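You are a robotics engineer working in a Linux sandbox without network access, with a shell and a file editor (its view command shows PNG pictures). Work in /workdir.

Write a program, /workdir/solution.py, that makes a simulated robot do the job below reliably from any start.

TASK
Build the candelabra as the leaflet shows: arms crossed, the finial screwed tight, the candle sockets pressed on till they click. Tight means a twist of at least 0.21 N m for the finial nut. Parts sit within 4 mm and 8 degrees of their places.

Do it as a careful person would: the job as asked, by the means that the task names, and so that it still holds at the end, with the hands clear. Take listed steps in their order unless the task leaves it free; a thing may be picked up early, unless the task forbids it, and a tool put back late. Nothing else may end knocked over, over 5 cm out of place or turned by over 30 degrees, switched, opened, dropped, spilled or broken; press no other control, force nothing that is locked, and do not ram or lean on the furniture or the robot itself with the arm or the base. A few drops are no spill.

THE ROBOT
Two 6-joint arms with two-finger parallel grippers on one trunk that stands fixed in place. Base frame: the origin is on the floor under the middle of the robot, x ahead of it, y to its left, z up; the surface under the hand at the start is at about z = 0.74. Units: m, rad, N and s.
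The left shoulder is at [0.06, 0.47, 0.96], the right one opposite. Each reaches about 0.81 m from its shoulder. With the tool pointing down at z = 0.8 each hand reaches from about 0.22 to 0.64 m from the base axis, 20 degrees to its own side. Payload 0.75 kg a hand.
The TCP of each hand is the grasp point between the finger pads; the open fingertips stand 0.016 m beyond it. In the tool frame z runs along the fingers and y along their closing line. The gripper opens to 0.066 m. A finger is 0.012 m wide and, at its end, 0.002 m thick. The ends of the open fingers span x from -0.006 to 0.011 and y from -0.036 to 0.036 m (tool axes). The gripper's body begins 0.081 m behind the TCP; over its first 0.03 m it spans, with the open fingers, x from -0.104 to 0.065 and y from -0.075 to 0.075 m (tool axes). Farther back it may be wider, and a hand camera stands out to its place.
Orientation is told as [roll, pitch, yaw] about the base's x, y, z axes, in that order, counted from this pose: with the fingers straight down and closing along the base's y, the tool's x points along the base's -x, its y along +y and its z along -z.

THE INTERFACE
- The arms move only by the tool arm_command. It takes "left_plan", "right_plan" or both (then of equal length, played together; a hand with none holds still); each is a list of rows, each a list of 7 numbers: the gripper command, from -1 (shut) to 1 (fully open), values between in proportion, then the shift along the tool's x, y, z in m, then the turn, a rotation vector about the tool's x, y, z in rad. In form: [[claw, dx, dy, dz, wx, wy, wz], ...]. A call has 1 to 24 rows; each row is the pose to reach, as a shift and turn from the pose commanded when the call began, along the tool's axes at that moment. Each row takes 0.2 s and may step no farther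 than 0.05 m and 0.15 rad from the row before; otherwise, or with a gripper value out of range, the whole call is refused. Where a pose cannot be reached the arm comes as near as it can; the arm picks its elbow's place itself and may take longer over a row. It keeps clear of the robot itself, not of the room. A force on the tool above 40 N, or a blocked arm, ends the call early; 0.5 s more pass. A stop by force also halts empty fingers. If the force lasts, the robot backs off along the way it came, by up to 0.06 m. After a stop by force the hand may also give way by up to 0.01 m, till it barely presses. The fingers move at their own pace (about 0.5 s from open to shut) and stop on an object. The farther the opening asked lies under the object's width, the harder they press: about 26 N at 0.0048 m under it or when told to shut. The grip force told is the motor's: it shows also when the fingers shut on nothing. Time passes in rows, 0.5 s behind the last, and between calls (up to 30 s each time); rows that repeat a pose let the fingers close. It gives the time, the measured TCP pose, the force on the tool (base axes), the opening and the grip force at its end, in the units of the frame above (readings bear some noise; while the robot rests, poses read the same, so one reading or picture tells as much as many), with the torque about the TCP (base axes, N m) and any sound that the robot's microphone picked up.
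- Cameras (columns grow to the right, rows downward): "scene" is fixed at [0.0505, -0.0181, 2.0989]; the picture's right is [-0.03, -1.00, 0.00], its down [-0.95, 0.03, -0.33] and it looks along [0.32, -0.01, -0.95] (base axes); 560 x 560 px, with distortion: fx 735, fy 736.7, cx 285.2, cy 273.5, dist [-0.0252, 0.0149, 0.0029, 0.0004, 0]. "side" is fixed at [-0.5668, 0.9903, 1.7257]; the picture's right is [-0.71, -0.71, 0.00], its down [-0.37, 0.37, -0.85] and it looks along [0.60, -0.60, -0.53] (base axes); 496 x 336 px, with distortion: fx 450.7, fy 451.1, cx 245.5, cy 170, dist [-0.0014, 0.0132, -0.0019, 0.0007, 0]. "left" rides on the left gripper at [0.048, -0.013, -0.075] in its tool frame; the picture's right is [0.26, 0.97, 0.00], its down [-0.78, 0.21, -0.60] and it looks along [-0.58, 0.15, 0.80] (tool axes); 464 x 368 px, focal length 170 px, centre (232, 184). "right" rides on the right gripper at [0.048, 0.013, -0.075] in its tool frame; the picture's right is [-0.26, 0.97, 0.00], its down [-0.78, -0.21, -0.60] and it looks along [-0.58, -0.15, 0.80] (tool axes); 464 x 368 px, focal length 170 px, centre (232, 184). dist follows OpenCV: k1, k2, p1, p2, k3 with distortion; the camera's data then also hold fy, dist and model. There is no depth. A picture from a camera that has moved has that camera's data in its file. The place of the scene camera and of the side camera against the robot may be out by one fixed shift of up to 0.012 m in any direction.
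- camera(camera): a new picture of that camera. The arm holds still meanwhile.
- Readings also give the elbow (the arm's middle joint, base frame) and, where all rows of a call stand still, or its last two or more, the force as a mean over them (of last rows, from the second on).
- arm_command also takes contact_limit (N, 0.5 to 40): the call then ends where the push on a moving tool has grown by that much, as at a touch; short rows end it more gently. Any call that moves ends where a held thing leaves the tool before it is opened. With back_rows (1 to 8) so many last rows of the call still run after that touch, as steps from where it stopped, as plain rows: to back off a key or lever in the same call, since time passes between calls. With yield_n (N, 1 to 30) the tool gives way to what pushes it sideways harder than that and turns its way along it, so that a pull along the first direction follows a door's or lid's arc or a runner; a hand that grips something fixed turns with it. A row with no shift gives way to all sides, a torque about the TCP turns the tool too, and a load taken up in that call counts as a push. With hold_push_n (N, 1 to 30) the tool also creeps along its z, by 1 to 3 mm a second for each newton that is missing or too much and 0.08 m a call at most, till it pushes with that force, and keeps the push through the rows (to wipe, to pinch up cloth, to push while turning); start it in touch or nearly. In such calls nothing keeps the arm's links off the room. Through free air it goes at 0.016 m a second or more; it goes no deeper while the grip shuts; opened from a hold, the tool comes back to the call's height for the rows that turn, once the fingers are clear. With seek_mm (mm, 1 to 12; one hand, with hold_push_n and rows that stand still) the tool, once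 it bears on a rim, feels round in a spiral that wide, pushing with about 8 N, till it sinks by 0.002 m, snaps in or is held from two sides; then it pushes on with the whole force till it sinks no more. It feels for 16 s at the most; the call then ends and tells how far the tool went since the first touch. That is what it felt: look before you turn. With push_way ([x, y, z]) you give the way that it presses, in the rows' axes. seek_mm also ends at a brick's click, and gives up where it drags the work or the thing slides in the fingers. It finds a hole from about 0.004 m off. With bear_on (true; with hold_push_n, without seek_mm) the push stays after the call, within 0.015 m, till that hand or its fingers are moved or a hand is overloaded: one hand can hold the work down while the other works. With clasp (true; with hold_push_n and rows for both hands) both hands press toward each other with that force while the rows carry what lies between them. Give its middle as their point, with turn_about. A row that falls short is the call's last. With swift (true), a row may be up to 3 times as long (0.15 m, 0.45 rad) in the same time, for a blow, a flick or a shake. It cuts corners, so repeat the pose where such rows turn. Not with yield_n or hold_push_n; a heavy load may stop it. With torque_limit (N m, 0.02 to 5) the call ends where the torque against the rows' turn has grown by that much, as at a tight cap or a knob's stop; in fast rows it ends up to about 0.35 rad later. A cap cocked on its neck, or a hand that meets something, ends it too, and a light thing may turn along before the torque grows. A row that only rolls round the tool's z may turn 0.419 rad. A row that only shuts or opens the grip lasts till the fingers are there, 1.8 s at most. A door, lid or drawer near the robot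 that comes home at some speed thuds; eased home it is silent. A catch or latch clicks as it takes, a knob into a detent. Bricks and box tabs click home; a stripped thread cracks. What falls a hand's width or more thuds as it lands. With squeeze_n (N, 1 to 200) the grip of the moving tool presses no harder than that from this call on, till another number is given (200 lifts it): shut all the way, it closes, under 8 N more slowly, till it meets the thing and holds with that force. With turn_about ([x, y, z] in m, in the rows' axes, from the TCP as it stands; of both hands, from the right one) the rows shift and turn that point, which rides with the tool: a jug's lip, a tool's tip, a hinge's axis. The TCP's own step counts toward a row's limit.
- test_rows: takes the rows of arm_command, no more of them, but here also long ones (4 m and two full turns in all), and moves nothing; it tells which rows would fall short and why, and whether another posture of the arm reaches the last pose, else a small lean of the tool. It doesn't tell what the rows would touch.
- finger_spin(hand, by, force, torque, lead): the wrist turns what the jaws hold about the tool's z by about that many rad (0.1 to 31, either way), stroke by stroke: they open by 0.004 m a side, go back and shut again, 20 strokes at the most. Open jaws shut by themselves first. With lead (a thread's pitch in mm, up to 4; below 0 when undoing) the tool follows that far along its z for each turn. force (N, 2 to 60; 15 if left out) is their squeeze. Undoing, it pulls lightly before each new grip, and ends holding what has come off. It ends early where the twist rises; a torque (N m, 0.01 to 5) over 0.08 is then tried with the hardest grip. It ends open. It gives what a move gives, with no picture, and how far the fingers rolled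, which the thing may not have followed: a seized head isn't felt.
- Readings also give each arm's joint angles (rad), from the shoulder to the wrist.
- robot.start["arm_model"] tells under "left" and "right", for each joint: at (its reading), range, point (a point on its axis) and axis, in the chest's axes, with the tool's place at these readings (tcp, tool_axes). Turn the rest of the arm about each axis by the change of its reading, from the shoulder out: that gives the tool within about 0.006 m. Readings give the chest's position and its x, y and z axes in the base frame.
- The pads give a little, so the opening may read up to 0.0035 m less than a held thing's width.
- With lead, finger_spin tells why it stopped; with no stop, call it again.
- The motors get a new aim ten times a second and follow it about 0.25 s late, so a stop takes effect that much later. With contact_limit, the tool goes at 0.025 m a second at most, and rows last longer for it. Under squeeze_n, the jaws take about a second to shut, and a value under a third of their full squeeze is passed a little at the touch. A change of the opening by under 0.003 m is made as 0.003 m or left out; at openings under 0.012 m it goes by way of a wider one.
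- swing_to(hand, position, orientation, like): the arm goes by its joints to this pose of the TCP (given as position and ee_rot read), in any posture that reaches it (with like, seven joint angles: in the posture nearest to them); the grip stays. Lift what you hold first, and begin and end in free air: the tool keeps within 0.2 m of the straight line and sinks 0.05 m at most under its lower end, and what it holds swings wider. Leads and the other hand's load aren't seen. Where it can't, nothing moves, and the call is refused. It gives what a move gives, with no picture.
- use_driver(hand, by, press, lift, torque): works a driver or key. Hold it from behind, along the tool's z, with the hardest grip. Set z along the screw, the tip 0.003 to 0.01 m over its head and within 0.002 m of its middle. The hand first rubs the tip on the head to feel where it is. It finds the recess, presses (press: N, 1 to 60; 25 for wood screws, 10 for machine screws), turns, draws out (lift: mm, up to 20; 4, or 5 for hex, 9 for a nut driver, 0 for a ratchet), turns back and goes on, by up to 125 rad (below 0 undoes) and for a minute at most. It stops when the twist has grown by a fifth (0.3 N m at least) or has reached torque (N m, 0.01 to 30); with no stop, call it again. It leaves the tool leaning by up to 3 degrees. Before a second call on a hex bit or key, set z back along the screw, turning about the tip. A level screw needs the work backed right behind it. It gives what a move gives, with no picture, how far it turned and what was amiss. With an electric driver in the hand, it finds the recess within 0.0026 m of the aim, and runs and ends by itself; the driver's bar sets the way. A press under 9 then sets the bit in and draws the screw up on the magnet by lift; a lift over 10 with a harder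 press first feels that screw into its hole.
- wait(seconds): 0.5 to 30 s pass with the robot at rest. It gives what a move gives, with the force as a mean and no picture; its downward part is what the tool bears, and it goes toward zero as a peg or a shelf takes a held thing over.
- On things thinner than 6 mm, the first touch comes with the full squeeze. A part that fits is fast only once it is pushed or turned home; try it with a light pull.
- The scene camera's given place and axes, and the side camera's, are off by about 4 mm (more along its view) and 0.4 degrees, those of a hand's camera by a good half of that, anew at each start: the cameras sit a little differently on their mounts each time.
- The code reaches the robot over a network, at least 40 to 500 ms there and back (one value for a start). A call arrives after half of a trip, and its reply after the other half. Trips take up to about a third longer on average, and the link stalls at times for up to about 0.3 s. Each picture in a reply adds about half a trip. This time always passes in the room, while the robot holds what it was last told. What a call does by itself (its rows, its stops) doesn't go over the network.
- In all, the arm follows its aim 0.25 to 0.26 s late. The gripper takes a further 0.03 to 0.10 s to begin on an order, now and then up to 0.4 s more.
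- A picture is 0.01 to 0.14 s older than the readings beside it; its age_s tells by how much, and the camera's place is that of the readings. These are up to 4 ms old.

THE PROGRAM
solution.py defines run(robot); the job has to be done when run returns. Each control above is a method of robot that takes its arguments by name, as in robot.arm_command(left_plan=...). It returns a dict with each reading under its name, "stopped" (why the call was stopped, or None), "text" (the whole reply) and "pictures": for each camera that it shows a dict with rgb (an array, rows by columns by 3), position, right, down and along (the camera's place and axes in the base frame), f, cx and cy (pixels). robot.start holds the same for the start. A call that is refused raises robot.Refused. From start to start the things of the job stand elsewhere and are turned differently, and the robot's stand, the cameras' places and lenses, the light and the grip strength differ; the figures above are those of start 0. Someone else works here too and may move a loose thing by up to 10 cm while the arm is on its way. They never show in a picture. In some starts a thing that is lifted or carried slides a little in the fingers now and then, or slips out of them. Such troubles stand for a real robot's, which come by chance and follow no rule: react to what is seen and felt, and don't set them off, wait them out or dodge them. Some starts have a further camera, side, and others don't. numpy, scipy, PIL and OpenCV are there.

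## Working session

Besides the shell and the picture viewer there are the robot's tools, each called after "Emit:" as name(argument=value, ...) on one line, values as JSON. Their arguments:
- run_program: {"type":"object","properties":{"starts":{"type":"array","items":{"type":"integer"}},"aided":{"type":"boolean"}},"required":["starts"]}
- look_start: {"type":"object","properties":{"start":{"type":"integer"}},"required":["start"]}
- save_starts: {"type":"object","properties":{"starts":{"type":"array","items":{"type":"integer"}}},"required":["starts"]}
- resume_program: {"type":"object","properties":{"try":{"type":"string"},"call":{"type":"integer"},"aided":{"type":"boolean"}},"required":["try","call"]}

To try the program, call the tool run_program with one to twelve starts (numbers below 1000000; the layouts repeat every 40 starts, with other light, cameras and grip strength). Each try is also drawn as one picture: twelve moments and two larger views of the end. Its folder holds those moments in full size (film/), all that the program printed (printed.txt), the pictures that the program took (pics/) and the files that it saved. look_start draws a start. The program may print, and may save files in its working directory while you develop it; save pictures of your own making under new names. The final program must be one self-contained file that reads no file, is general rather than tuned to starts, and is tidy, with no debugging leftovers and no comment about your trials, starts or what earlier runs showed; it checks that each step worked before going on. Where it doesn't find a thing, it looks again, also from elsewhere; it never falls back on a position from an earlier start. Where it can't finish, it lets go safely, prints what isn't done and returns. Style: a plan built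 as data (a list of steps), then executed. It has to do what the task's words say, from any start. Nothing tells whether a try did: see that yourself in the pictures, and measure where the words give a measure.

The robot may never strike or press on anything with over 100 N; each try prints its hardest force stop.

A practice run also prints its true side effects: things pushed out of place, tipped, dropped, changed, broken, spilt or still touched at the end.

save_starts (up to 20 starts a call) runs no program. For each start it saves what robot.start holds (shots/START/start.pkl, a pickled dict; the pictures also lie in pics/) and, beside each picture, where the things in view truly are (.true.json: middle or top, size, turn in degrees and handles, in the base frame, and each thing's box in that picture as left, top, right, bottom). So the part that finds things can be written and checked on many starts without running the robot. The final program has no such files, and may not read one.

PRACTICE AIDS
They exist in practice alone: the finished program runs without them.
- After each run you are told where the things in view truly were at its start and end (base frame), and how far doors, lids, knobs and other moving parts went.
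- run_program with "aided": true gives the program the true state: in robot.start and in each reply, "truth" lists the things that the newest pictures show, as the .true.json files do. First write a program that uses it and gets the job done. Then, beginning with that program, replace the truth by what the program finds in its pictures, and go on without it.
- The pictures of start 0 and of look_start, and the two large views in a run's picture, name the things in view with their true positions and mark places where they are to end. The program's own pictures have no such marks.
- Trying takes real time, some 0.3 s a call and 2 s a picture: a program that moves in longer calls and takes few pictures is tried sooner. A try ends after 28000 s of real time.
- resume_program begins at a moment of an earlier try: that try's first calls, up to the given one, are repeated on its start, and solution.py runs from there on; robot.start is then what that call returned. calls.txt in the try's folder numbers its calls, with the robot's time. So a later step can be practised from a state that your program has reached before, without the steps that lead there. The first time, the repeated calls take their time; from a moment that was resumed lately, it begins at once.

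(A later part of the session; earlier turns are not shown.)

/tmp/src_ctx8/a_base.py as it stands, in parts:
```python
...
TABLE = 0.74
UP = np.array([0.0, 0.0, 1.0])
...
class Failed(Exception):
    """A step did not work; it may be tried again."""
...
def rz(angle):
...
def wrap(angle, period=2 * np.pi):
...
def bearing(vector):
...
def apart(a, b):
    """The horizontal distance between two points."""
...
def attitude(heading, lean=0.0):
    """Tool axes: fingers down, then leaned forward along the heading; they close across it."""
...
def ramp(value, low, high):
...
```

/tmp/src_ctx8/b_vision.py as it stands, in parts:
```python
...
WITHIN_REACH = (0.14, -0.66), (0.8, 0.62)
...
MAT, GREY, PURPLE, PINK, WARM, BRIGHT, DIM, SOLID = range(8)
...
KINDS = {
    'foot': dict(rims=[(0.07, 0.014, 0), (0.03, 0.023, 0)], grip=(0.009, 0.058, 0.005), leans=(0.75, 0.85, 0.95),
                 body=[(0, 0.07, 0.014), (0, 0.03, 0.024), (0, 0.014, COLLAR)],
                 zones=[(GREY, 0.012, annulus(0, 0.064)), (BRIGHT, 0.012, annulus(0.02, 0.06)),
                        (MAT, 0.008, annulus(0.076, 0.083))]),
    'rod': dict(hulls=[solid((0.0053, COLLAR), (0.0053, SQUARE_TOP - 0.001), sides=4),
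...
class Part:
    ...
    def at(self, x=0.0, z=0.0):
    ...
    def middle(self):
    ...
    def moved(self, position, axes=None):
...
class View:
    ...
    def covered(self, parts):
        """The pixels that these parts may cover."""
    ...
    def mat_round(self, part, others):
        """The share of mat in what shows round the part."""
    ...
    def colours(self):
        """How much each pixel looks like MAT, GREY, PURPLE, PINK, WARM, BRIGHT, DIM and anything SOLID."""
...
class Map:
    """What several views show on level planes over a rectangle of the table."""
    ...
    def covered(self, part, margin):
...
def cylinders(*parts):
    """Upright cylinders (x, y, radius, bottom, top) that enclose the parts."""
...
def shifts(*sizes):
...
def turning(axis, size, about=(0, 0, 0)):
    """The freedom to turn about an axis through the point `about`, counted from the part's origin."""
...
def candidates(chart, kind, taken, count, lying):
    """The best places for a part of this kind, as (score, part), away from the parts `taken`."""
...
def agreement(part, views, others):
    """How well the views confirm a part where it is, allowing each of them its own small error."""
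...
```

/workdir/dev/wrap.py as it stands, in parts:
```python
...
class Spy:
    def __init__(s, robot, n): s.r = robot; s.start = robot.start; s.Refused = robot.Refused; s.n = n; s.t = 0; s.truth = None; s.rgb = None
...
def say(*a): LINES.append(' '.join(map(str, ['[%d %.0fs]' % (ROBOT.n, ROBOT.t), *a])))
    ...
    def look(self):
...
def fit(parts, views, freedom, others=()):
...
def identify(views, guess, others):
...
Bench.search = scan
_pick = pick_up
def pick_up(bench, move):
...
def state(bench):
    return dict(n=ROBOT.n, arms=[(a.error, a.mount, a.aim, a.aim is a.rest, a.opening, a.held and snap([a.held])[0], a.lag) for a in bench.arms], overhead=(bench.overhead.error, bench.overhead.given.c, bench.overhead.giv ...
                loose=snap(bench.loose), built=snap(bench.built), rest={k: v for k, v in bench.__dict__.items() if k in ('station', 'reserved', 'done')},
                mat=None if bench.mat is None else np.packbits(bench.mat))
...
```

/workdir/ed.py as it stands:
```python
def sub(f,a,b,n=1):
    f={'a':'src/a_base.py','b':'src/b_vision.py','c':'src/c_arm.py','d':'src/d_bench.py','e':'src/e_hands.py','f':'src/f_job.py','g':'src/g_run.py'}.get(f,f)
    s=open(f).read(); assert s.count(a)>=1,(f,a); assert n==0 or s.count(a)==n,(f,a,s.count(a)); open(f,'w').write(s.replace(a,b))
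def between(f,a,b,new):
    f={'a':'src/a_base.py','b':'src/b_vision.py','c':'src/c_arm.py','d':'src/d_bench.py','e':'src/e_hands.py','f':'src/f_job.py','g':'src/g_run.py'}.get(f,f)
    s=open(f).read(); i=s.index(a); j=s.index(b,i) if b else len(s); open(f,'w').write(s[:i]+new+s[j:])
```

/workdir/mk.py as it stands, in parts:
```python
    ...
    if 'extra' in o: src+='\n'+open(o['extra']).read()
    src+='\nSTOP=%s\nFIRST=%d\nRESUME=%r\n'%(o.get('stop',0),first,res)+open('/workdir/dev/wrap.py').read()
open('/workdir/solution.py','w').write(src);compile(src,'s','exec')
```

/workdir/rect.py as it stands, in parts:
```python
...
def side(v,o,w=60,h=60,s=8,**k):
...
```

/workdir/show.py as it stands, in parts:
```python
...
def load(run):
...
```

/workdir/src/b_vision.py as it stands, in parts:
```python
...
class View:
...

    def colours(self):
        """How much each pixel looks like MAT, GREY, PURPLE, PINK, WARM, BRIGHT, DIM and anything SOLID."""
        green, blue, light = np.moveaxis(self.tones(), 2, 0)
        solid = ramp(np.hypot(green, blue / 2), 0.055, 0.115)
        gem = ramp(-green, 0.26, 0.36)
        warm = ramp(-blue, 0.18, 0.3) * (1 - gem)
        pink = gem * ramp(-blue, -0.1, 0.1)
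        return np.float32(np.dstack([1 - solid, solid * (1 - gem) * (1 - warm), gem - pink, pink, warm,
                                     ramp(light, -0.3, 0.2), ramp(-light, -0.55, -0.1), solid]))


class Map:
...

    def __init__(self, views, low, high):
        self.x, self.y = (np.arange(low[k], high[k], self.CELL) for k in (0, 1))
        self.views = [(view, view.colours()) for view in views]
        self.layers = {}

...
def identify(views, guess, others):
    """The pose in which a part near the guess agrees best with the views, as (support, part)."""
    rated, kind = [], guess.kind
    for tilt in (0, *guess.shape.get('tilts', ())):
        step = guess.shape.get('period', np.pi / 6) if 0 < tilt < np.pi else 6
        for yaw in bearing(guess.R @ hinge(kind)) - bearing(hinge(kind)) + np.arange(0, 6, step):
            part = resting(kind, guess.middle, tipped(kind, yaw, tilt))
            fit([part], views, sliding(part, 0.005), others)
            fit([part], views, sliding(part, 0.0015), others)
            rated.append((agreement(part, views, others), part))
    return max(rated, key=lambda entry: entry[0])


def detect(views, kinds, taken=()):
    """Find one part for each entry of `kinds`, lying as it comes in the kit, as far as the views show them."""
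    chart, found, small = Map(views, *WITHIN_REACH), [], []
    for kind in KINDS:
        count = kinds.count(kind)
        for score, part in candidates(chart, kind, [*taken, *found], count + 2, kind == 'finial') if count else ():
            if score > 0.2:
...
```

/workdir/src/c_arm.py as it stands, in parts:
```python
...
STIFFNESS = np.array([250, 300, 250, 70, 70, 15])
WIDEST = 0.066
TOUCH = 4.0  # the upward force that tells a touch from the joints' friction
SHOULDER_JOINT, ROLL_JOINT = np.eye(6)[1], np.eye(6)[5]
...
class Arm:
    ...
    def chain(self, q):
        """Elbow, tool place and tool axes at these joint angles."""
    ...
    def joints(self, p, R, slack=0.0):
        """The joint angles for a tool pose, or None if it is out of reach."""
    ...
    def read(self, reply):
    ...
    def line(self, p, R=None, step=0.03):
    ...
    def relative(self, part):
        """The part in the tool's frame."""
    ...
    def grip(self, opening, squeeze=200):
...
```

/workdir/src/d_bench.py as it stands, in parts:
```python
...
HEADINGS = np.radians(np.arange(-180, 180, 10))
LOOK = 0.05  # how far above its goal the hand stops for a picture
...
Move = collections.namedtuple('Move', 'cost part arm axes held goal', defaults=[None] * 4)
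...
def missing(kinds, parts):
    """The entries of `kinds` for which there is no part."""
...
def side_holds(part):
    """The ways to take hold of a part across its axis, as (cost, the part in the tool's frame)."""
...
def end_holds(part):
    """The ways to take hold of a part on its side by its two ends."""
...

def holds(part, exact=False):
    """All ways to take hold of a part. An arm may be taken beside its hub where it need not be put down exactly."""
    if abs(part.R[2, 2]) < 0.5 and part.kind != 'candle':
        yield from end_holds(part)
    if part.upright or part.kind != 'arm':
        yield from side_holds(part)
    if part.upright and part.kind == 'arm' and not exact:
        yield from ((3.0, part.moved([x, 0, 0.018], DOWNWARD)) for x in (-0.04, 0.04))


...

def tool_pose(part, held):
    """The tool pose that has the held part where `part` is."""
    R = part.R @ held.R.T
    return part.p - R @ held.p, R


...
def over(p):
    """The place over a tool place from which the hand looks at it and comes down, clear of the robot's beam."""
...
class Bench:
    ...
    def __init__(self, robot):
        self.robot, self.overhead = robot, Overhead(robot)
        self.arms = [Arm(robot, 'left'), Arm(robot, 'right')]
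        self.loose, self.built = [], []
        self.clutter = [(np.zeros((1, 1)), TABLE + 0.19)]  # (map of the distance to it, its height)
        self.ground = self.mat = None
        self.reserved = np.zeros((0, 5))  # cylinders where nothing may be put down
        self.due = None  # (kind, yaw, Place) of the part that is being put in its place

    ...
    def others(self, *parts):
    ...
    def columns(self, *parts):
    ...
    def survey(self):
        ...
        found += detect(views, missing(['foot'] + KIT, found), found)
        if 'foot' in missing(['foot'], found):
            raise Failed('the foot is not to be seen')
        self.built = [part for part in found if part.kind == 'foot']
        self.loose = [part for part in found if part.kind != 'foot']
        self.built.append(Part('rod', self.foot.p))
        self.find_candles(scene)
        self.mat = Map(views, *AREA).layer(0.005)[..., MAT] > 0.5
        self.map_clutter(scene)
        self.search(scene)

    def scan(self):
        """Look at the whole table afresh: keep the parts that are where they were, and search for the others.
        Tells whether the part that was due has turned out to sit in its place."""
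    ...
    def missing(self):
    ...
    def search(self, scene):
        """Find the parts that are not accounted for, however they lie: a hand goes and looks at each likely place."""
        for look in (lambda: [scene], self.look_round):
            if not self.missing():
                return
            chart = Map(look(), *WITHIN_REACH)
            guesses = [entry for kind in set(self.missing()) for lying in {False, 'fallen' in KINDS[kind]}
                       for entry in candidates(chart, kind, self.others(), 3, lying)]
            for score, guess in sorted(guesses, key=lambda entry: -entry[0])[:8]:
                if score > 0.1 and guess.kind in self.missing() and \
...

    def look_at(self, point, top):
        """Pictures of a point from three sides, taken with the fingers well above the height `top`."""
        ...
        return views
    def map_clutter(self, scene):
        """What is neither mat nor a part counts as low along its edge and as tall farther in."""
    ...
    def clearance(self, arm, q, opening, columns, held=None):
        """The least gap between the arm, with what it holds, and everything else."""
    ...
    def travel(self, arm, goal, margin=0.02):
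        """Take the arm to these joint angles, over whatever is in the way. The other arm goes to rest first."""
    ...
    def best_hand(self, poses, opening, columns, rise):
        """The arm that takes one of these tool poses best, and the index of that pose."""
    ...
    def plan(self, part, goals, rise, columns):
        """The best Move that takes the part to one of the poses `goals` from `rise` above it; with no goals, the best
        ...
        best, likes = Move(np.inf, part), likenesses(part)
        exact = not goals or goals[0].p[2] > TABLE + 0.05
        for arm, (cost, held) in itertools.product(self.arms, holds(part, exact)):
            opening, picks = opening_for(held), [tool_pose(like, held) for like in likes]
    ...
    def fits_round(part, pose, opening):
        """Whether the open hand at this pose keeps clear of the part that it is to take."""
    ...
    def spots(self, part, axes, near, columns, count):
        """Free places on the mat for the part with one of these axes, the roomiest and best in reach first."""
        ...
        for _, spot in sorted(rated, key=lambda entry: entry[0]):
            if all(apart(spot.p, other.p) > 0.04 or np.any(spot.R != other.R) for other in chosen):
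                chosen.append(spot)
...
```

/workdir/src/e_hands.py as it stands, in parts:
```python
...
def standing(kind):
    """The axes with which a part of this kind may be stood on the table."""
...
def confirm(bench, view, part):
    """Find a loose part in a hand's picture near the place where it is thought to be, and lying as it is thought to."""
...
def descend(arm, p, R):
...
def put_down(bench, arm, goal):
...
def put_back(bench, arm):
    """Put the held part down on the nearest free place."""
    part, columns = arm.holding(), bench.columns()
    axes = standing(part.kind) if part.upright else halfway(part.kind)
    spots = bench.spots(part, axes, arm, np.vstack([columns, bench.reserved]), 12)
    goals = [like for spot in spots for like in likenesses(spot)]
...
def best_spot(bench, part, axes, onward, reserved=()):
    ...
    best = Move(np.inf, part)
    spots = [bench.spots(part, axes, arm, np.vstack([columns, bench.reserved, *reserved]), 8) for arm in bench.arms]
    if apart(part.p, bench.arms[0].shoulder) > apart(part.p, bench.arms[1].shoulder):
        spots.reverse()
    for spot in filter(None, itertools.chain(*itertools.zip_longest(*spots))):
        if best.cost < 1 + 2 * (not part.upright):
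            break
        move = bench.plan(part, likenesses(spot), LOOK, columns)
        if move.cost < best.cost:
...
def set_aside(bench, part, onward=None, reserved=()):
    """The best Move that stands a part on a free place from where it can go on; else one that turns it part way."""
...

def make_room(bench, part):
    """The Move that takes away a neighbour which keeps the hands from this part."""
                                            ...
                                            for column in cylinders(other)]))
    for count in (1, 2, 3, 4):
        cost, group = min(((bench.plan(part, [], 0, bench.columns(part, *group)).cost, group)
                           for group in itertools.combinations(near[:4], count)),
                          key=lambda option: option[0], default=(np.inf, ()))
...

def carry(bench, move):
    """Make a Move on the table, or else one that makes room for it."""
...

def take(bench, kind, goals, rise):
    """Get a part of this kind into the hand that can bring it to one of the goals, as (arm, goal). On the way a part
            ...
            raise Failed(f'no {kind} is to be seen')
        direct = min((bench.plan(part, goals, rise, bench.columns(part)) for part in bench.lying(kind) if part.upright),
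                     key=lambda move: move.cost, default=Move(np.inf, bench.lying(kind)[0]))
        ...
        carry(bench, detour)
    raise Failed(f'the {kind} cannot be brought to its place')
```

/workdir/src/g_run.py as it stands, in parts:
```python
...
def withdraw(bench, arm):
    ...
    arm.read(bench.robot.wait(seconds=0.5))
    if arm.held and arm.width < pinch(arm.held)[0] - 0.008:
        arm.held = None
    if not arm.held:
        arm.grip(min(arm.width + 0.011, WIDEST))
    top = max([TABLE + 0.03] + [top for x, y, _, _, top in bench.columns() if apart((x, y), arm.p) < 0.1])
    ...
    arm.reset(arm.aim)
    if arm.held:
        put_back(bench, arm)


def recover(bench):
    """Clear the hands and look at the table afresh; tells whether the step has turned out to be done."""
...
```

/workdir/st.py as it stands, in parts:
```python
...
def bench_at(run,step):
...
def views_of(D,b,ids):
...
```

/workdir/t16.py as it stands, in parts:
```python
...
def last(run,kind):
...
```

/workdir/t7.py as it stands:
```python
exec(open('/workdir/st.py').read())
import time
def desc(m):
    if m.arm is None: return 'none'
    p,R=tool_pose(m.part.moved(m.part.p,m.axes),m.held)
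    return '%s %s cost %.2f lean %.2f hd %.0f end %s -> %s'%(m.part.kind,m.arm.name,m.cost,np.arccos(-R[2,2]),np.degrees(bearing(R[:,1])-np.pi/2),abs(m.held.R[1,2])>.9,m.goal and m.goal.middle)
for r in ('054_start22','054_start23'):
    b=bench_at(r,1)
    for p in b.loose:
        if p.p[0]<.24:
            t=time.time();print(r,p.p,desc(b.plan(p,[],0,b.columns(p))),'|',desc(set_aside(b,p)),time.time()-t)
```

```bash
cd /workdir && sed -i "s/^for d in sorted(\(.*\)):/for d in sorted(x for x in \1 if '055' not in x):/" t17.py && python t17.py | tail -n +7; grep -h "gauge" runs/05[3467]*/printed_full.txt | python -c "
import sys,re,numpy as np
for l in sys.stdin:
    m=re.search(r'gauge (.*) sup ([\d.]+) d \[(.*?)\] \[(.*?)\]',l)
    if m:
        d=np.array(m[3].split(),float);r=np.array(m[4].split(),float)
        if np.linalg.norm(d)>4.5 or np.linalg.norm(r)>7: print(l.strip()[:120])
" | tail -40
```

```text
056_start29 pick# 18 socket [ 0.443 call 727 since pick 13 True row 7 follow 1311s]
056_start30 pick# 9 finial [0.4435 call 256 since pick 12 False row 9 follow 398s]
056_start6 pick# 7 purple bead [0 call 206 since pick 8 True row 10 follow 325s]
056_start6 pick# 13 finial [0.3626 call 350 since pick 7 False row 5 follow 553s]
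057_start36 pick# 8 purple bead [0 call 232 since pick 9 True row 9 follow 369s]
057_start36 pick# 20 socket [ 0.333 call 691 since pick 12 True row 5 follow 1148s]
057_start37 pick# 6 arm [0.3959 0. call 185 since pick 8 False row 5 follow 305s]
057_start37 pick# 10 arm [0.3957 0. call 280 since pick 11 False row 5 follow 462s]
057_start37 pick# 11 arm [0.4484 0. call 311 since pick 10 False row 18 follow 535s]
057_start37 pick# 22 socket [ 0.316 call 727 since pick 12 True row 6 follow 1180s]
62
[295 446s]    fit 87 gauge finial sup 0.89 d [ 1.  -0.1 -8.3] [ -0.1 -15.2   0.1]
[310 461s]    fit 94 gauge finial sup 0.92 d [ 1.  -0.2 -7.7] [ -0.3 -14.6   0. ]
[329 480s]    fit 100 gauge finial sup 0.54 d [ 4.7  0.3 -0.6] [ 0.  -1.3  0. ]
[329 480s]    fit 101 gauge finial sup 0.94 d [ 4.6  0.1 -9.7] [  0.3 -17.7   0.1]
[364 516s]    fit 114 gauge finial sup 0.63 d [ 0.6  0.1 -3.8] [  2.1 -14.4   0. ]
[382 534s]    fit 120 gauge finial sup 0.72 d [ 0.3 -0.1 -4.8] [-0.3 -2.8  0. ]
[384 536s]    fit 122 gauge finial sup 0.93 d [  3.9   2.9 -14.4] [  7.7 -13.4   0.1]
[427 605s]    fit 161 gauge finial sup 0.65 d [-0.6  1.  -4.7] [10.3 -0.1  0. ]
[487 668s]    fit 179 gauge finial sup 0.67 d [  6.7  -4.3 -12.9] [ -9.7 -15.7   0. ]
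[818 1011s]    fit 281 gauge finial sup 0.65 d [ 0.6  0.2 -7.7] [ 14.5 -10.2  -0. ]
[940 1147s]    fit 331 gauge finial sup 0.47 d [ 3.4  7.4 -3. ] [-11.4   6.   -0.1]
[942 1148s]    fit 333 gauge finial sup 0.77 d [-0.4 -0.4 -5.6] [ 5.9 -3.5  0.1]
[288 446s]    fit 104 gauge finial sup 0.50 d [ 1.   6.6 -4.6] [ 6.  -1.1  0. ]
[545 836s]    fit 198 gauge socket sup 0.73 d [0.7 2.3 1.3] [ 7.6 -2.8 -0. ]
[781 1210s]    fit 291 gauge candle sup 0.64 d [ 1.8  4.  -1.5] [ 1.3 -0.5 -0. ]
[781 1210s]    fit 292 gauge candle sup 0.94 d [4.  9.5 5.5] [ 8.  -2.9 -0. ]
[269 529s]    fit 95 gauge finial sup 0.80 d [-1.1 -2.  -1.3] [10.6 -0.1  0.1]
[554 1084s]    fit 205 gauge socket sup 0.74 d [ 0.8  4.7 -1.2] [ 7.1 -1.3  0. ]
[556 1091s]    fit 207 gauge socket sup 0.61 d [-1.5 -2.6  2.3] [-10.7   6.2  -0. ]
[671 1023s]    fit 225 gauge socket sup 0.69 d [-3.4  4.5 -2.1] [7.7 6.4 0.1]
[788 1172s]    fit 279 gauge candle sup 0.81 d [-4.1  0.4  2.8] [-0.   4.2  0. ]
[749 1368s]    fit 275 gauge candle sup 0.51 d [ 1.9 -2.   7.8] [-6.1 -2.2  0. ]
[751 1373s]    fit 277 gauge candle sup 0.66 d [-1.8 -1.8 -4.9] [-2.2  1.9  0. ]
[685 1059s]    fit 243 gauge candle sup 0.87 d [ 2.   3.7 -4.2] [ 1.9 -1.1  0. ]
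[264 487s]    fit 94 gauge finial sup 0.85 d [-3.8 -0.  -4.6] [-0.   6.5 -0. ]
[332 640s]    fit 131 gauge finial sup 0.76 d [-1.1  2.8 -3.2] [ 6.8  2.5 -0. ]
[176 303s]    fit 43 gauge arm sup 0.79 d [ 1.3  0.5 -4.3] [ 0.9 -1.8 -0.5]
[662 1230s]    fit 238 gauge socket sup 0.38 d [-3.  -1.3 -2.5] [-5.1  8.8 -0. ]
[291 440s]    fit 102 gauge finial sup 0.49 d [2.6 4.5 0.5] [ 0.6 -0.3  0. ]
[291 440s]    fit 103 gauge finial sup 0.66 d [ 3.6  5.6 -2.6] [ 8.9 -5.1  0.1]
[710 1125s]    fit 255 gauge socket sup 0.76 d [-2.2 -1.1 -0.2] [-5.6  9.6  0.1]
[347 568s]    fit 161 gauge finial sup 0.95 d [ 4.8 -8.8  0.3] [1.4 0.9 0. ]
[853 1355s]    fit 366 gauge candle sup 0.72 d [ 2.5  3.8 -0. ] [ 2.5 -0.9  0. ]
[232 344s]    fit 74 gauge finial sup 0.61 d [ 1.1 -2.9 -8.4] [-8.4 -3.5  0. ]
[235 350s]    fit 76 gauge finial sup 0.73 d [ -0.2   2.5 -11.2] [13.  0.  0.]
[676 1026s]    fit 257 gauge candle sup 0.74 d [-2.2 -3.1 -3.4] [-0.8  0.5  0. ]
[695 1052s]    fit 262 gauge candle sup 0.81 d [2.  3.  3.1] [ 0.6 -0.3 -0. ]
[788 1189s]    fit 303 gauge candle sup 0.74 d [-2.5 -2.5 -3.6] [-0.5  0.5 -0. ]
[225 373s]    fit 50 gauge arm sup 0.75 d [-2.3  3.  -2.6] [1.3 1.4 0.1]
[807 1244s]    fit 318 gauge candle sup 0.69 d [-0.4  3.1 -5.6] [-3.7 -2.2  0. ]
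```

```bash
cd /workdir && grep -A24 "candle 4: no candle" runs/058_start1/printed_full.txt | head -26 | cut -c1-200; cat > t15.py <<'E'
exec(open('/workdir/st.py').read())
ims=[]
for r in ('058_start1','058_start5','058_start20','058_start12'):
    D=load(r);b=bench_at(r,max(D['states']))
    ids=[i for i,v in enumerate(D['views']) if v['h']=='scene']
    a,s=views_of(D,b,[ids[1],ids[-1]])
    def tones(v):
        red, green, blue = np.moveaxis(np.log(v.rgb + 10), 2, 0)
        return np.dstack([green - (red + blue) / 2, blue - red, (red + green + blue) / 3])
    d=tones(s)-tones(a);print(np.median(d,axis=(0,1)),np.percentile(abs(d),[50,90],axis=(0,1)))
    ch=ramp(np.hypot(d[...,0],d[...,1]/2),.055,.115)
    ims.append(np.vstack([np.uint8(s.rgb[40:440]),np.uint8(np.dstack([ch,ramp(abs(d[...,2]),.15,.4),ch])*255)[40:440]])[:,20:540])
cv2.imwrite('v/m.png',np.hstack(ims)[...,::-1])
E
python t15.py
```

```text
[1484 2848s] Could not put in candle 4: no candle is to be seen.
[1492 2863s]    fit 565 find_foot foot sup 0.81 d [-0.4  1.3  0. ] [0. 0. 0.]
[1492 2863s]    fit 567 find_candles candle sup 0.18 d [-0.3  0.5  0. ] [0. 0. 0.]
[1492 2863s]    fit 568 find_candles candle sup 0.26 d [-0.4 -0.1  0. ] [0. 0. 0.]
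[1492 2863s]    fit 569 find_candles candle sup 0.16 d [-0.4 -0.8  0. ] [0. 0. 0.]
[1492 2863s]    fit 570 find_candles candle sup 0.19 d [-0.5 -0.4  0. ] [0. 0. 0.]
[1500 2889s]    fit 571 identify candle 3 views sup 0.23 [ 0.1593 -0.2111  0.7499] tilt 90 yaw 30
[1507 2908s]    fit 572 identify candle 3 views sup 0.19 [ 0.159  -0.1954  0.7499] tilt 90 yaw 28
[1514 2927s]    fit 573 identify candle 3 views sup 0.21 [ 0.1547 -0.1732  0.7499] tilt 90 yaw -149
[1521 2946s]    fit 574 identify candle 3 views sup 0.44 [ 0.3609 -0.4548  0.7845] tilt 0 yaw 0
[1529 2970s]    fit 575 identify candle 3 views sup 0.57 [ 0.5313 -0.4615  0.7845] tilt 0 yaw 0
[1534 2987s]    fit 576 identify candle 2 views sup 0.49 [ 0.3801 -0.436   0.7845] tilt 0 yaw 0
[1584 3087s]    fit 577 identify candle 3 views sup 0.20 [ 0.2048 -0.3457  0.7499] tilt 90 yaw 146
[1592 3111s]    fit 578 identify candle 3 views sup 0.23 [ 0.21   -0.334   0.7499] tilt 90 yaw 142
[1603 3145s]    fit 579 identify candle 3 views sup 0.39 [0.2084 0.3319 0.7499] tilt 90 yaw 90
[1611 3168s]    fit 580 identify candle 3 views sup 0.41 [ 0.361  -0.4547  0.7845] tilt 0 yaw 0
[1619 3189s]    fit 581 identify candle 3 views sup 0.31 [ 0.4459 -0.1838  0.7499] tilt 90 yaw 0
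[1622 3198s]    fit 582 identify candle 1 views sup 0.37 [ 0.6991 -0.5825  0.7499] tilt 90 yaw -90
[1622 3198s]   scan [('foot', 325, 24, 0.77), ('rack', 521, -153, 0.66)]
[1622 3198s] == step 26 put in candle 4 real 1333
[1622 3198s] Could not put in candle 4: no candle is to be seen.
[1629 3210s]    fit 583 find_foot foot sup 0.81 d [-0.3  1.3  0. ] [0. 0. 0.]
[1629 3210s]    fit 585 find_candles candle sup 0.20 d [-0.2  0.5  0. ] [0. 0. 0.]
[1629 3210s]    fit 586 find_candles candle sup 0.28 d [-0.3 -0.2  0. ] [0. 0. 0.]
[1629 3210s]    fit 587 find_candles candle sup 0.19 d [-0.4 -0.8  0. ] [0. 0. 0.]
[1629 3210s]    fit 588 find_candles candle sup 0.19 d [-0.5 -0.4  0. ] [0. 0. 0.]
[ 0.0002  0.     -0.    ] [[0.0028 0.0033 0.0045]
 [0.0092 0.0093 0.0215]]
[ 0.0007 -0.0001  0.001 ] [[0.0037 0.0044 0.0071]
 [0.0146 0.0143 0.0782]]
[ 0. -0.  0.] [[0.0026 0.003  0.0042]
 [0.0086 0.0093 0.0184]]
[ 0.0003  0.0001 -0.    ] [[0.0053 0.0063 0.0095]
 [0.0193 0.0228 0.0388]]
```

View /workdir/v/m.png

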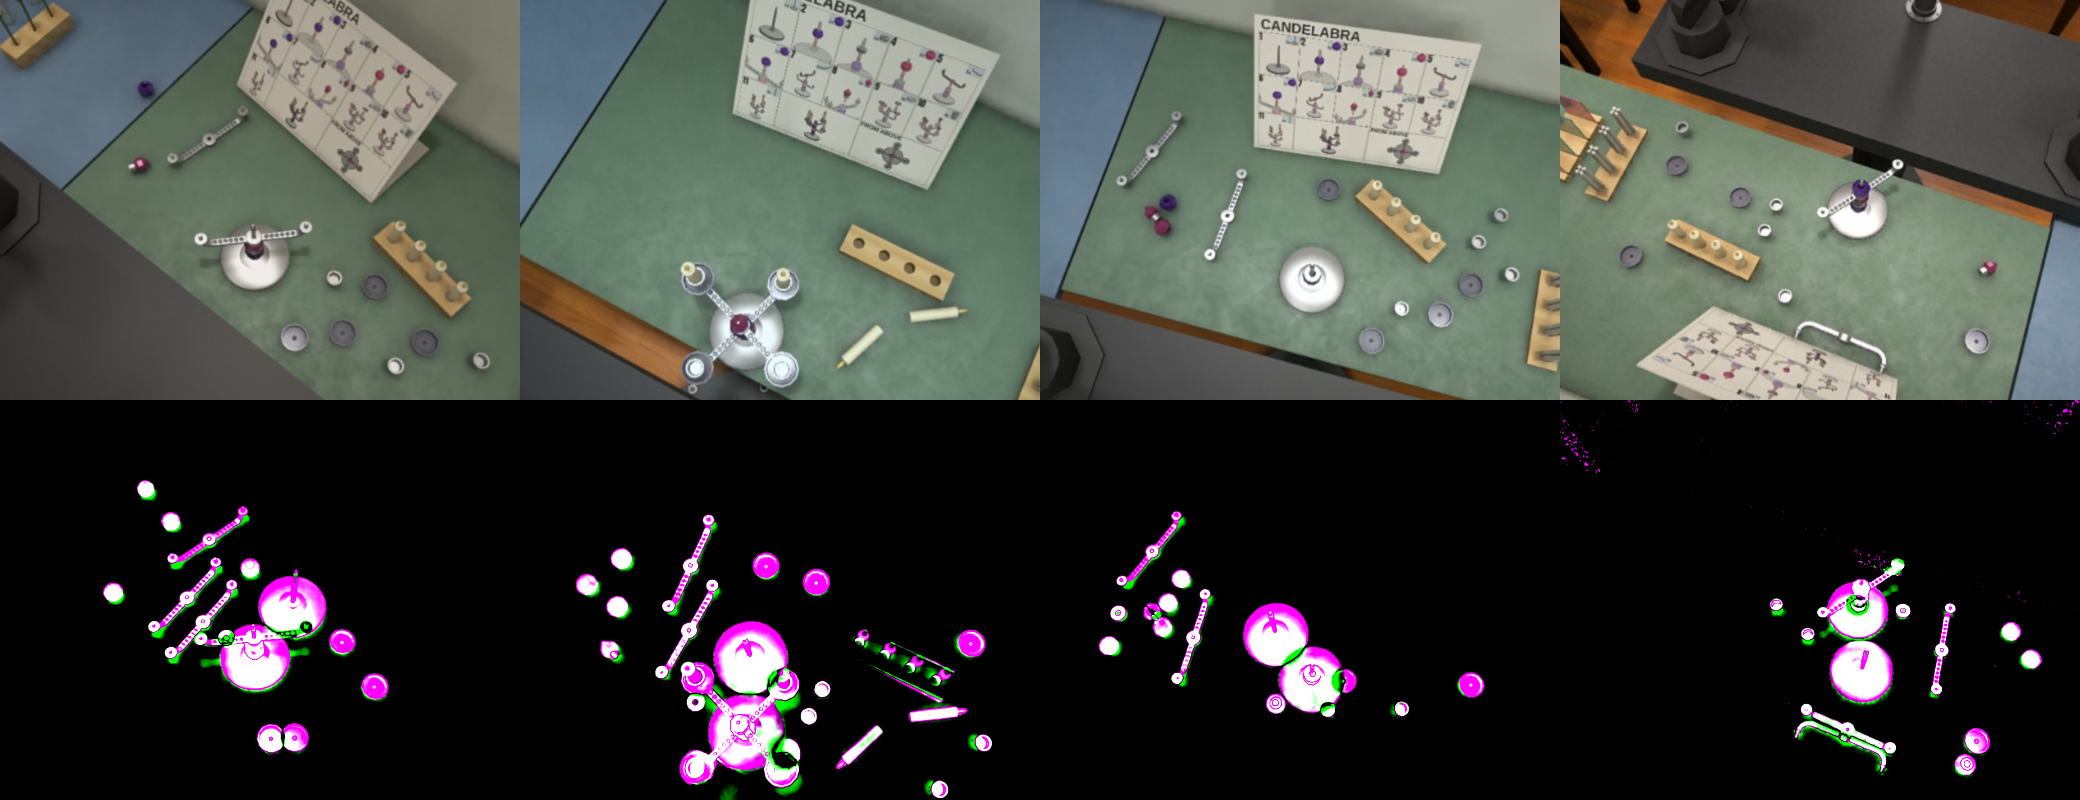

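```bash
cd /workdir && grep -n "def load" -A4 show.py; cat > /tmp/e4.py <<'E'
from ed import *
# backdrop
between('b','    def colours(self):','        gem = ramp(-green','''    def colours(self, backdrop=0):
        """How much each pixel looks like MAT, GREY, PURPLE, PINK, WARM, BRIGHT, DIM and anything SOLID. What has the
        tones of the backdrop counts as mat."""
        tones = self.tones()
        green, blue, light = np.moveaxis(tones, 2, 0)
        solid = ramp(np.minimum(*(np.linalg.norm((tones - usual) * [1, 0.5, 0], axis=2) for usual in (0, backdrop))),
                     0.055, 0.115)
''')
sub('b',"    def __init__(self, views, low, high):","    def __init__(self, views, low, high, backdrop=0):")
sub('b',"self.views = [(view, view.colours()) for view in views]","self.views = [(view, view.colours(backdrop)) for view in views]")
sub('d',"        self.ground = self.mat = None\n","        self.ground = self.mat = None\n        self.backdrop = 0  # the tones of the scene camera's picture without the parts\n")
sub('d',"""        self.map_clutter(scene)
        self.search(scene)

    def scan""","""        self.map_clutter(scene)
        self.search(scene)
        self.backdrop = scene.tones() * (1 - scene.covered(self.others(*self.lying('rack'))))[..., None]

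    def scan""")
between('d',"        for look in (lambda: [scene], self.look_round):","    def look_at",'''        for look, backdrop in ((lambda: [scene], self.backdrop), (self.look_round, 0)):
            if not self.missing():
                return
            chart, known = Map(look(), *WITHIN_REACH, backdrop), self.others(*self.lying('rack') * np.any(backdrop))
            guesses = [entry for kind in set(self.missing()) for lying in {False, 'fallen' in KINDS[kind]}
                       for entry in candidates(chart, kind, known, 3, lying)]
            for score, guess in sorted(guesses, key=lambda entry: -entry[0])[:8]:
                if score > 0.1 and guess.kind in self.missing() and \\
                        all(apart(guess.middle, other.middle) > 0.02 for other in self.others(*self.lying('rack'))):
                    views = self.look_at(guess.middle, cylinders(guess)[:, 4].max())
                    support, part = identify(views, guess, self.others())
                    if not np.any(backdrop):
                        support *= (1 + sum(view.mat_round(part, self.others()) / len(views) for view in views)) / 2
                    if support > 0.53:
                        self.loose.append(part)
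                        self.map_clutter(scene)

''')
sub('dev/wrap.py',"if k in ('station', 'reserved', 'done')},","if k in ('reserved',)}, backdrop=None,")
E
python /tmp/e4.py; ./mk.py dev; cat > t15.py <<'E'
exec(open('/workdir/st.py').read())
import pickle
def load(r): return pickle.load(open(f'/workdir/runs/{r}/log.pkl','rb'))
for r,kind in (('058_start1','candle'),('058_start17','purple bead')):
    D=load(r);b=bench_at(r,max(D['states']));b1=bench_at(r,1)
    ids=[i for i,v in enumerate(D['views']) if v['h']=='scene']
    a,s=views_of(D,b,[ids[1],ids[-1]])
    back=a.tones()*(1-a.covered(b1.others(*b1.lying('rack'))))[...,None]
    s.free[s.covered(b.built)>0]=0
    ch=Map([s],*WITHIN_REACH,back)
    for lying in {False,'fallen' in KINDS[kind]}:
        print(r,[(round(sc,2),p.middle[:2],np.degrees(bearing(p.R[:,2])).round()) for sc,p in candidates(ch,kind,b.others(*b.lying('rack')),3,lying)])
    if kind=='candle':
        F=D['fits'][581];vs=views_of(D,b,F['views'])
        cv2.imwrite('v/m.png',np.hstack([np.uint8(v.rgb) for v in vs]+[cv2.resize(np.uint8(s.colours(back)[...,[SOLID]*3]*255),(368,368))])[...,::-1])
E
python t15.py
```

```text
3:def load(run):
4-    d=glob.glob(f'/workdir/runs/{run}*')[0] if '/' not in run else run
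5-    return pickle.load(open(d+'/log.pkl','rb'))
6-ARMS={n:Arm(Fake(0),n) for n in('left','right')}
7-def mkview(D,i):
058_start1 [(1.0, array([ 0.518, -0.126]), np.float64(0.0)), (1.0, array([ 0.526, -0.18 ]), np.float64(0.0)), (1.0, array([ 0.512, -0.078]), np.float64(0.0))]
058_start1 [(0.64, array([ 0.456, -0.184]), np.float64(4.0)), (0.63, array([ 0.516, -0.084]), np.float64(-52.0)), (0.48, array([ 0.532, -0.148]), np.float64(-44.0))]
058_start17 [(0.88, array([0.484, 0.474]), np.float64(0.0)), (0.28, array([0.762, 0.332]), np.float64(0.0)), (0.22, array([0.468, 0.452]), np.float64(0.0))]
```

View /workdir/v/m.png

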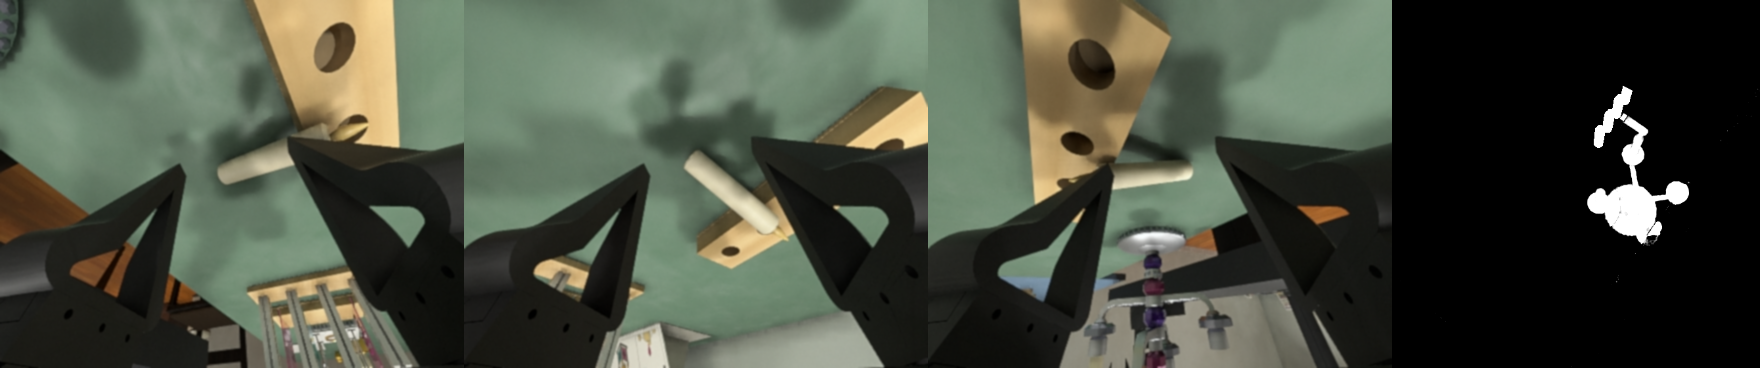

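```bash
cd /workdir && sed -i "s|d=glob.glob(f'/workdir/runs/{run}\*')\[0\]|d=sorted(glob.glob(f'/workdir/runs/{run}*'),key=len)[0]|" show.py && cat > /tmp/e5.py <<'E'
from ed import *
sub('d',"""        self.backdrop = scene.tones() * (1 - scene.covered(self.others(*self.lying('rack'))))[..., None]
""","""        self.backdrop = scene.without(self.others())
""")
sub('b',"    def colours(self, backdrop=0):",'''    def without(self, parts):
        """The tones that the picture would have without these parts, but with the bare rack."""
        tones = self.tones() * (1 - self.covered(parts))[..., None]
        for rack in (self.covered([part]) > 0 for part in parts if part.kind == 'rack'):
            tones[rack] = np.median(self.tones()[rack], axis=0)
        return tones

    def colours(self, backdrop=0):''')
sub('b',"""            rated.append((agreement(part, views, others), part))
    return max(rated, key=lambda entry: entry[0])
""","""            rated.append((agreement(part, views, others), part))
    rated.sort(key=lambda entry: -entry[0])
    for _, part in rated[:4] if len(views) > 1 and rated[0][0] < 0.7 else ():
        propped = part.moved(part.p + 0.006 * UP)
        for size in (1, 1, 0.4):
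            turns = [turning(axis, 0.15 * size, propped.middle - propped.p) for axis in np.eye(3)]
            fit([propped], views, shifts(0.004 * size, 0.004 * size, 0.007 * size) + turns, others)
        rated.append((agreement(propped, views, others) - 0.1, propped))
    return max(rated, key=lambda entry: entry[0])
""")
E
python /tmp/e5.py; ./mk.py dev; cat > t15.py <<'E'
exec(open('/workdir/st.py').read())
import time
r='058_start1';kind='candle'
D=load(r);b=bench_at(r,max(D['states']));b1=bench_at(r,1)
ids=[i for i,v in enumerate(D['views']) if v['h']=='scene']
a,s=views_of(D,b,[ids[1],ids[-1]])
back=a.without(b1.others())
s.free[s.covered(b.built)>0]=0
ch=Map([s],*WITHIN_REACH,back)
for lying in (False,True):
    C=candidates(ch,kind,b.others(*b.lying('rack')),3,lying)
    print(r,[(round(sc,2),p.middle[:2],np.degrees(bearing(p.R[:,2])).round()) for sc,p in C])
vs=views_of(D,b,D['fits'][581]['views']);t=time.time()
for others in (b.others(),b.others(*b.lying('rack'))):
    sup,p=identify(vs,C[0][1],others);print(sup,p.middle,p.R[:,2],time.time()-t)
E
python t15.py; cat t10.py
```

```text
058_start1 [(0.06, array([ 0.482, -0.17 ]), np.float64(0.0)), (0.03, array([ 0.486, -0.152]), np.float64(0.0)), (0.02, array([ 0.464, -0.164]), np.float64(0.0))]
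058_start1 [(0.75, array([ 0.46 , -0.184]), np.float64(0.0)), (0.34, array([ 0.496, -0.164]), np.float64(-132.0)), (0.3, array([ 0.528, -0.188]), np.float64(165.0))]
0.6885572 [ 0.4629 -0.1755  0.7668] [0.9103 0.1803 0.3727] 2.523253917694092
0.68266016 [ 0.4629 -0.1755  0.7668] [0.9092 0.1823 0.3743] 4.985654830932617
exec(open('/workdir/show.py').read().split("if __name__")[0])
import time
cases=[]
for d in sorted(glob.glob('/workdir/runs/04[4-9]*')+glob.glob('/workdir/runs/05*')):
    try: D=load(d)
    except Exception: continue
    seen=[]
    for i,f in enumerate(D['fits']):
        if f['by']=='identify' and D['views'][f['view']]['by']=='look_at':
            g=Part(*f['before'][0])
            if sum(apart(g.middle,s)<.02 for s in seen)>=1: continue
            seen.append(g.middle)
            try: vs=[mkview(D,v) for v in f['views']]
            except Exception as e: continue
            cases.append((d[14:]+':%d'%i,g,[Part(*p) for p in f['others']],vs,f['support']))
    del D

S0=KINDS['socket']['sides']
for name,g,others,vs,old in cases:
    if g.kind in('socket','finial') or old>.4 and g.kind=='arm':
        s,p=identify(vs,g,others);su=np.mean([1+v.mat_round(p,others) for v in vs])/2;e=''
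        if g.kind=='socket':
            KINDS['socket']['sides']=[solid((.0135,.016),(.0135,CUP)),solid((.011,0),(.011,.013))];s2,p2=identify(vs,g,others);KINDS['socket']['sides']=S0;e='two %.2f %.0f'%(s2,np.degrees(np.arccos(p2.R[2,2])))
        print(name,g.kind,'old %.2f new %.2f x %.2f = %.2f tilt %.0f'%(old,s,su,s*su,np.degrees(np.arccos(p.R[2,2]))),e)
```

```bash
cd /workdir && cat > /tmp/e6.py <<'E'
from ed import *
between('d','def holds(part, exact=False):','def tool_pose','''def holds(part):
    if abs(part.R[2, 2]) > 0.5 or part.kind == 'candle':
        return side_holds(part)
    return end_holds(part) if part.kind == 'arm' else itertools.chain(side_holds(part), end_holds(part))


def rough_grips(part):
    """Tool poses with the fingers round a part anywhere along its length and from any side."""
    along = {'arm': 0.05 * part.R[:, 0], 'candle': 0.03 * part.R[:, 2]}.get(part.kind, 0)
    for k, heading, lean in itertools.product((0, -1, 1) if np.any(along) else (0,), HEADINGS, (0, 0.3, 0.6)):
        (x, y, z), R = part.middle + k * along, attitude(heading, lean)
        yield np.r_[[x, y] - 0.009 * R[:2, 2], max(z - 0.011, TABLE + 0.003 + 0.004 * lean) - 0.016 * R[2, 2]], R


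def pinch(held):
    """How wide a held part is between the fingers, and its point between their pads."""
    if abs(held.R[1, 2]) > 0.9:
        return held.shape['body'][0][2], held.middle
    return held.shape['grip'][0], held.at(0, held.shape['grip'][1])


''')
sub('d',"""        exact = not goals or goals[0].p[2] > TABLE + 0.05
        for arm, (cost, held) in itertools.product(self.arms, holds(part, exact)):""","""        for arm, (cost, held) in itertools.product(self.arms, holds(part)):""")
sub('d',"or np.any(spot.R != other.R) for other in chosen","or abs(spot.R - other.R).max() > 0.55 for other in chosen")
between('d',"            chart, known = Map(look()","    def look_at",'''            chart, known = Map(look(), *WITHIN_REACH, backdrop), self.others(*self.lying('rack') * np.any(backdrop))
            guesses = [entry for kind in set(self.missing()) for lying in {False, 'fallen' in KINDS[kind]}
                       for entry in candidates(chart, kind, known, 3, lying)]
            for score, guess in sorted(guesses, key=lambda entry: -entry[0])[:8]:
                if score > 0.1 and self.unaccounted(guess):
                    views = self.look_at(guess.middle, cylinders(guess)[:, 4].max())
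                    support, part = identify(views, guess, self.others())
                    if not np.any(backdrop):
                        support *= (1 + sum(view.mat_round(part, self.others()) / len(views) for view in views)) / 2
                    if support > 0.53 and self.unaccounted(part):
                        self.loose.append(part)
                        self.map_clutter(scene)

    def unaccounted(self, part):
        """Whether a part of this kind is missing, and no known part is in this one's place."""
        return part.kind in self.missing() and all(np.linalg.norm(part.middle - other.middle) > 0.016
                                                   for other in self.others(*self.lying('rack')))

''')
between('e',"    axes = standing(part.kind) if part.upright else halfway","    spots = bench.spots(part, axes, arm","""    axes = standing(part.kind) if part.upright else [rz(angle) @ part.R for angle in HEADINGS[::3]]
""")
sub('e',"np.vstack([columns, bench.reserved]), 12)","np.vstack([columns, bench.reserved]), 24)")
sub('e',"*reserved]), 8) for arm in bench.arms]","*reserved]), 40) for arm in bench.arms]")
sub('e',"""    for spot in filter(None, itertools.chain(*itertools.zip_longest(*spots))):
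        if best.cost < 1 + 2 * (not part.upright):
            break
""","""    for tried, spot in enumerate(filter(None, itertools.chain(*itertools.zip_longest(*spots)))):
        if best.cost < (8 if tried > 16 else 1 if part.upright else 3):
            break
""")
between('e','def make_room(bench, part):','    for count in (1, 2, 3, 4):','''def neighbours(bench, part):
    """The movable parts round this one, those first that are likeliest to be in a hand's way."""
    return sorted((other for other in bench.loose if other is not part and other.kind != 'rack'),
                  key=lambda other: min(apart(column, part.middle) - column[2] - column[4] / 2
                                        for column in cylinders(other)))


def make_room(bench, part):
    """The Move that takes away a neighbour which keeps the hands from this part."""
''')
sub('e',"itertools.combinations(near[:4], count)","itertools.combinations(neighbours(bench, part)[:4], count)")
between('e','def carry(bench, move):','def take(','''def pull_clear(bench, part):
    """Pinch a part wherever the fingers get round it, and lay it on a free place; tells whether there was a way."""
    for opening in (0.026, 0.036, 0.046, 0.056, 0.064):
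        poses = [pose for pose in rough_grips(part) if bench.fits_round(part, pose, opening - 0.004)]
        arm, index = bench.best_hand(poses, opening, bench.columns(part), LOOK)
        if index is not None:
            break
    else:
        return False
    (p, R), before, arm.opening = poses[index], part.middle, opening
    bench.travel(arm, arm.joints(over(p), R, 0.05))
    confirm(bench, arm.look(), part)
    descend(arm, p + part.middle - before, R)
    arm.grip(0)
    if arm.width < EMPTY:
        raise Failed(f'the fingers did not close on the {part.kind}')
    arm.held = arm.relative(part)
    bench.loose.remove(part)
    arm.line(over(arm.p), R, 0.015)
    put_back(bench, arm)
    return True


def carry(bench, move):
    """Make a Move on the table, or else something that will make it possible."""
    way = move if move.arm else make_room(bench, move.part)
    if way.arm:
        pick_up(bench, way)
        put_down(bench, way.arm, way.goal)
    elif not any(pull_clear(bench, part) for part in [move.part, *neighbours(bench, move.part)[:2]]):
        raise Failed(f'there is no way to move the {move.part.kind}')


''')
between('e',"        direct = min((bench.plan(part, goals, rise, bench.columns(part))","    raise Failed(f'the {kind} cannot be",'''        direct = sorted((bench.plan(part, goals, rise, bench.columns(part)) if part.upright else Move(np.inf, part)
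                         for part in bench.lying(kind)), key=lambda move: (move.cost, not move.part.upright))
        detour = best = direct[0]
        for part in (move.part for move in direct if best.cost > (8 if kind == 'candle' else 4)):
            detour = set_aside(bench, part, lambda spot: bench.plan(spot, goals, rise, bench.columns(part)).cost)
            if detour.arm:
                break
        if best.arm and best.cost <= detour.cost:
            pick_up(bench, best)
            return best.arm, best.goal
        carry(bench, detour)
''')
sub('c',"TOUCH = 4.0","EMPTY = 0.004  # fingers that shut farther than this hold nothing\nTOUCH = 4.0")
sub('c',"WIDEST = 0.066\n","WIDEST = 0.066\n")
sub('g',"""    if arm.held and arm.width < pinch(arm.held)[0] - 0.008:
        arm.held = None
    if not arm.held:
        arm.grip""","""    if arm.held:
        arm.grip(0)
    if arm.width < EMPTY or not arm.held:
        arm.held = None
        arm.grip""")
sub('dev/wrap.py',"_pick = pick_up","""_pull = pull_clear
def pull_clear(bench, part):
    say('  pull', part.kind, part.middle); r = _pull(bench, part); say('  pulled', r); return r
_pick = pick_up""")
E
python /tmp/e6.py; ./mk.py dev; cat > t18.py <<'E'
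exec(open('/workdir/t16.py').read().split("if __name__")[0])
def pc(b,part):
    for opening in (0.026, 0.036, 0.046, 0.056, 0.064):
        poses = [pose for pose in rough_grips(part) if b.fits_round(part, pose, opening - 0.004)]
        arm, index = b.best_hand(poses, opening, b.columns(part), LOOK)
        if index is not None:
            p,R=poses[index];print('  pull',part.kind,opening,arm.name,p-part.middle,'lean %.1f hd %.0f gap %.3f'%(np.arccos(-R[2,2]),np.degrees(bearing(R[:,1])-np.pi/2),b.clearance(arm,arm.joints(p,R),opening,b.columns(part))));return
    print('  pull none')
def all_(b,p):
    t=time.time();print(p.kind,p.middle,desc(set_aside(b,p)),'| room',desc(make_room(b,p)),'%.1fs'%(time.time()-t));pc(b,p)
D,b,P=last('058_start34','socket');all_(b,b.lying('socket')[0])
D,b,P=last('058_start5','candle')
for p in b.lying('candle'): all_(b,p)
D,b,P=last('058_start20','pink bead');b.loose=[p for p in b.loose if p.kind!='pink bead']+P[-1:];all_(b,P[-1])
D,b,P=last('058_start12','arm');b.loose=[p for p in b.loose if p.kind!='arm']+P[-1:];all_(b,P[-1])
b=bench_at('056_start28',1)
a=b.lying('arm')[1];a.p=np.array([.294,.029,TABLE]);a.R=rz(np.radians(167));all_(b,a)
E
python t18.py
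```

```text
socket [ 0.339  -0.199   0.7539] socket right cost 3.13 lean 0.00 hd 5 end False -> [ 0.315  -0.2     0.7539] | room none 9.0s
  pull socket 0.046 right [0.     0.     0.0051] lean 0.0 hd -180 gap 0.030
candle [ 0.5006 -0.2306  0.7499] none | room none 3.3s
  pull candle 0.036 right [-0.0167  0.0249  0.0091] lean 0.0 hd -40 gap 0.018
candle [ 0.39   -0.1386  0.7499] candle right cost 3.18 lean 0.00 hd -21 end False -> [ 0.405  -0.125   0.7499] | room none 5.5s
  pull candle 0.036 right [0.     0.     0.0091] lean 0.0 hd -30 gap 0.030
pink bead [0.3786 0.3759 0.7579] none | room none 7.1s
  pull pink bead 0.056 left [0.    0.    0.005] lean 0.0 hd 40 gap 0.017
arm [0.5979 0.0883 0.7544] none | room none 1.8s
  pull none
arm [0.294 0.029 0.747] none | room none 3.7s
  pull arm 0.026 left [-0.0462  0.0103  0.0125] lean 0.3 hd -200 gap 0.019
```

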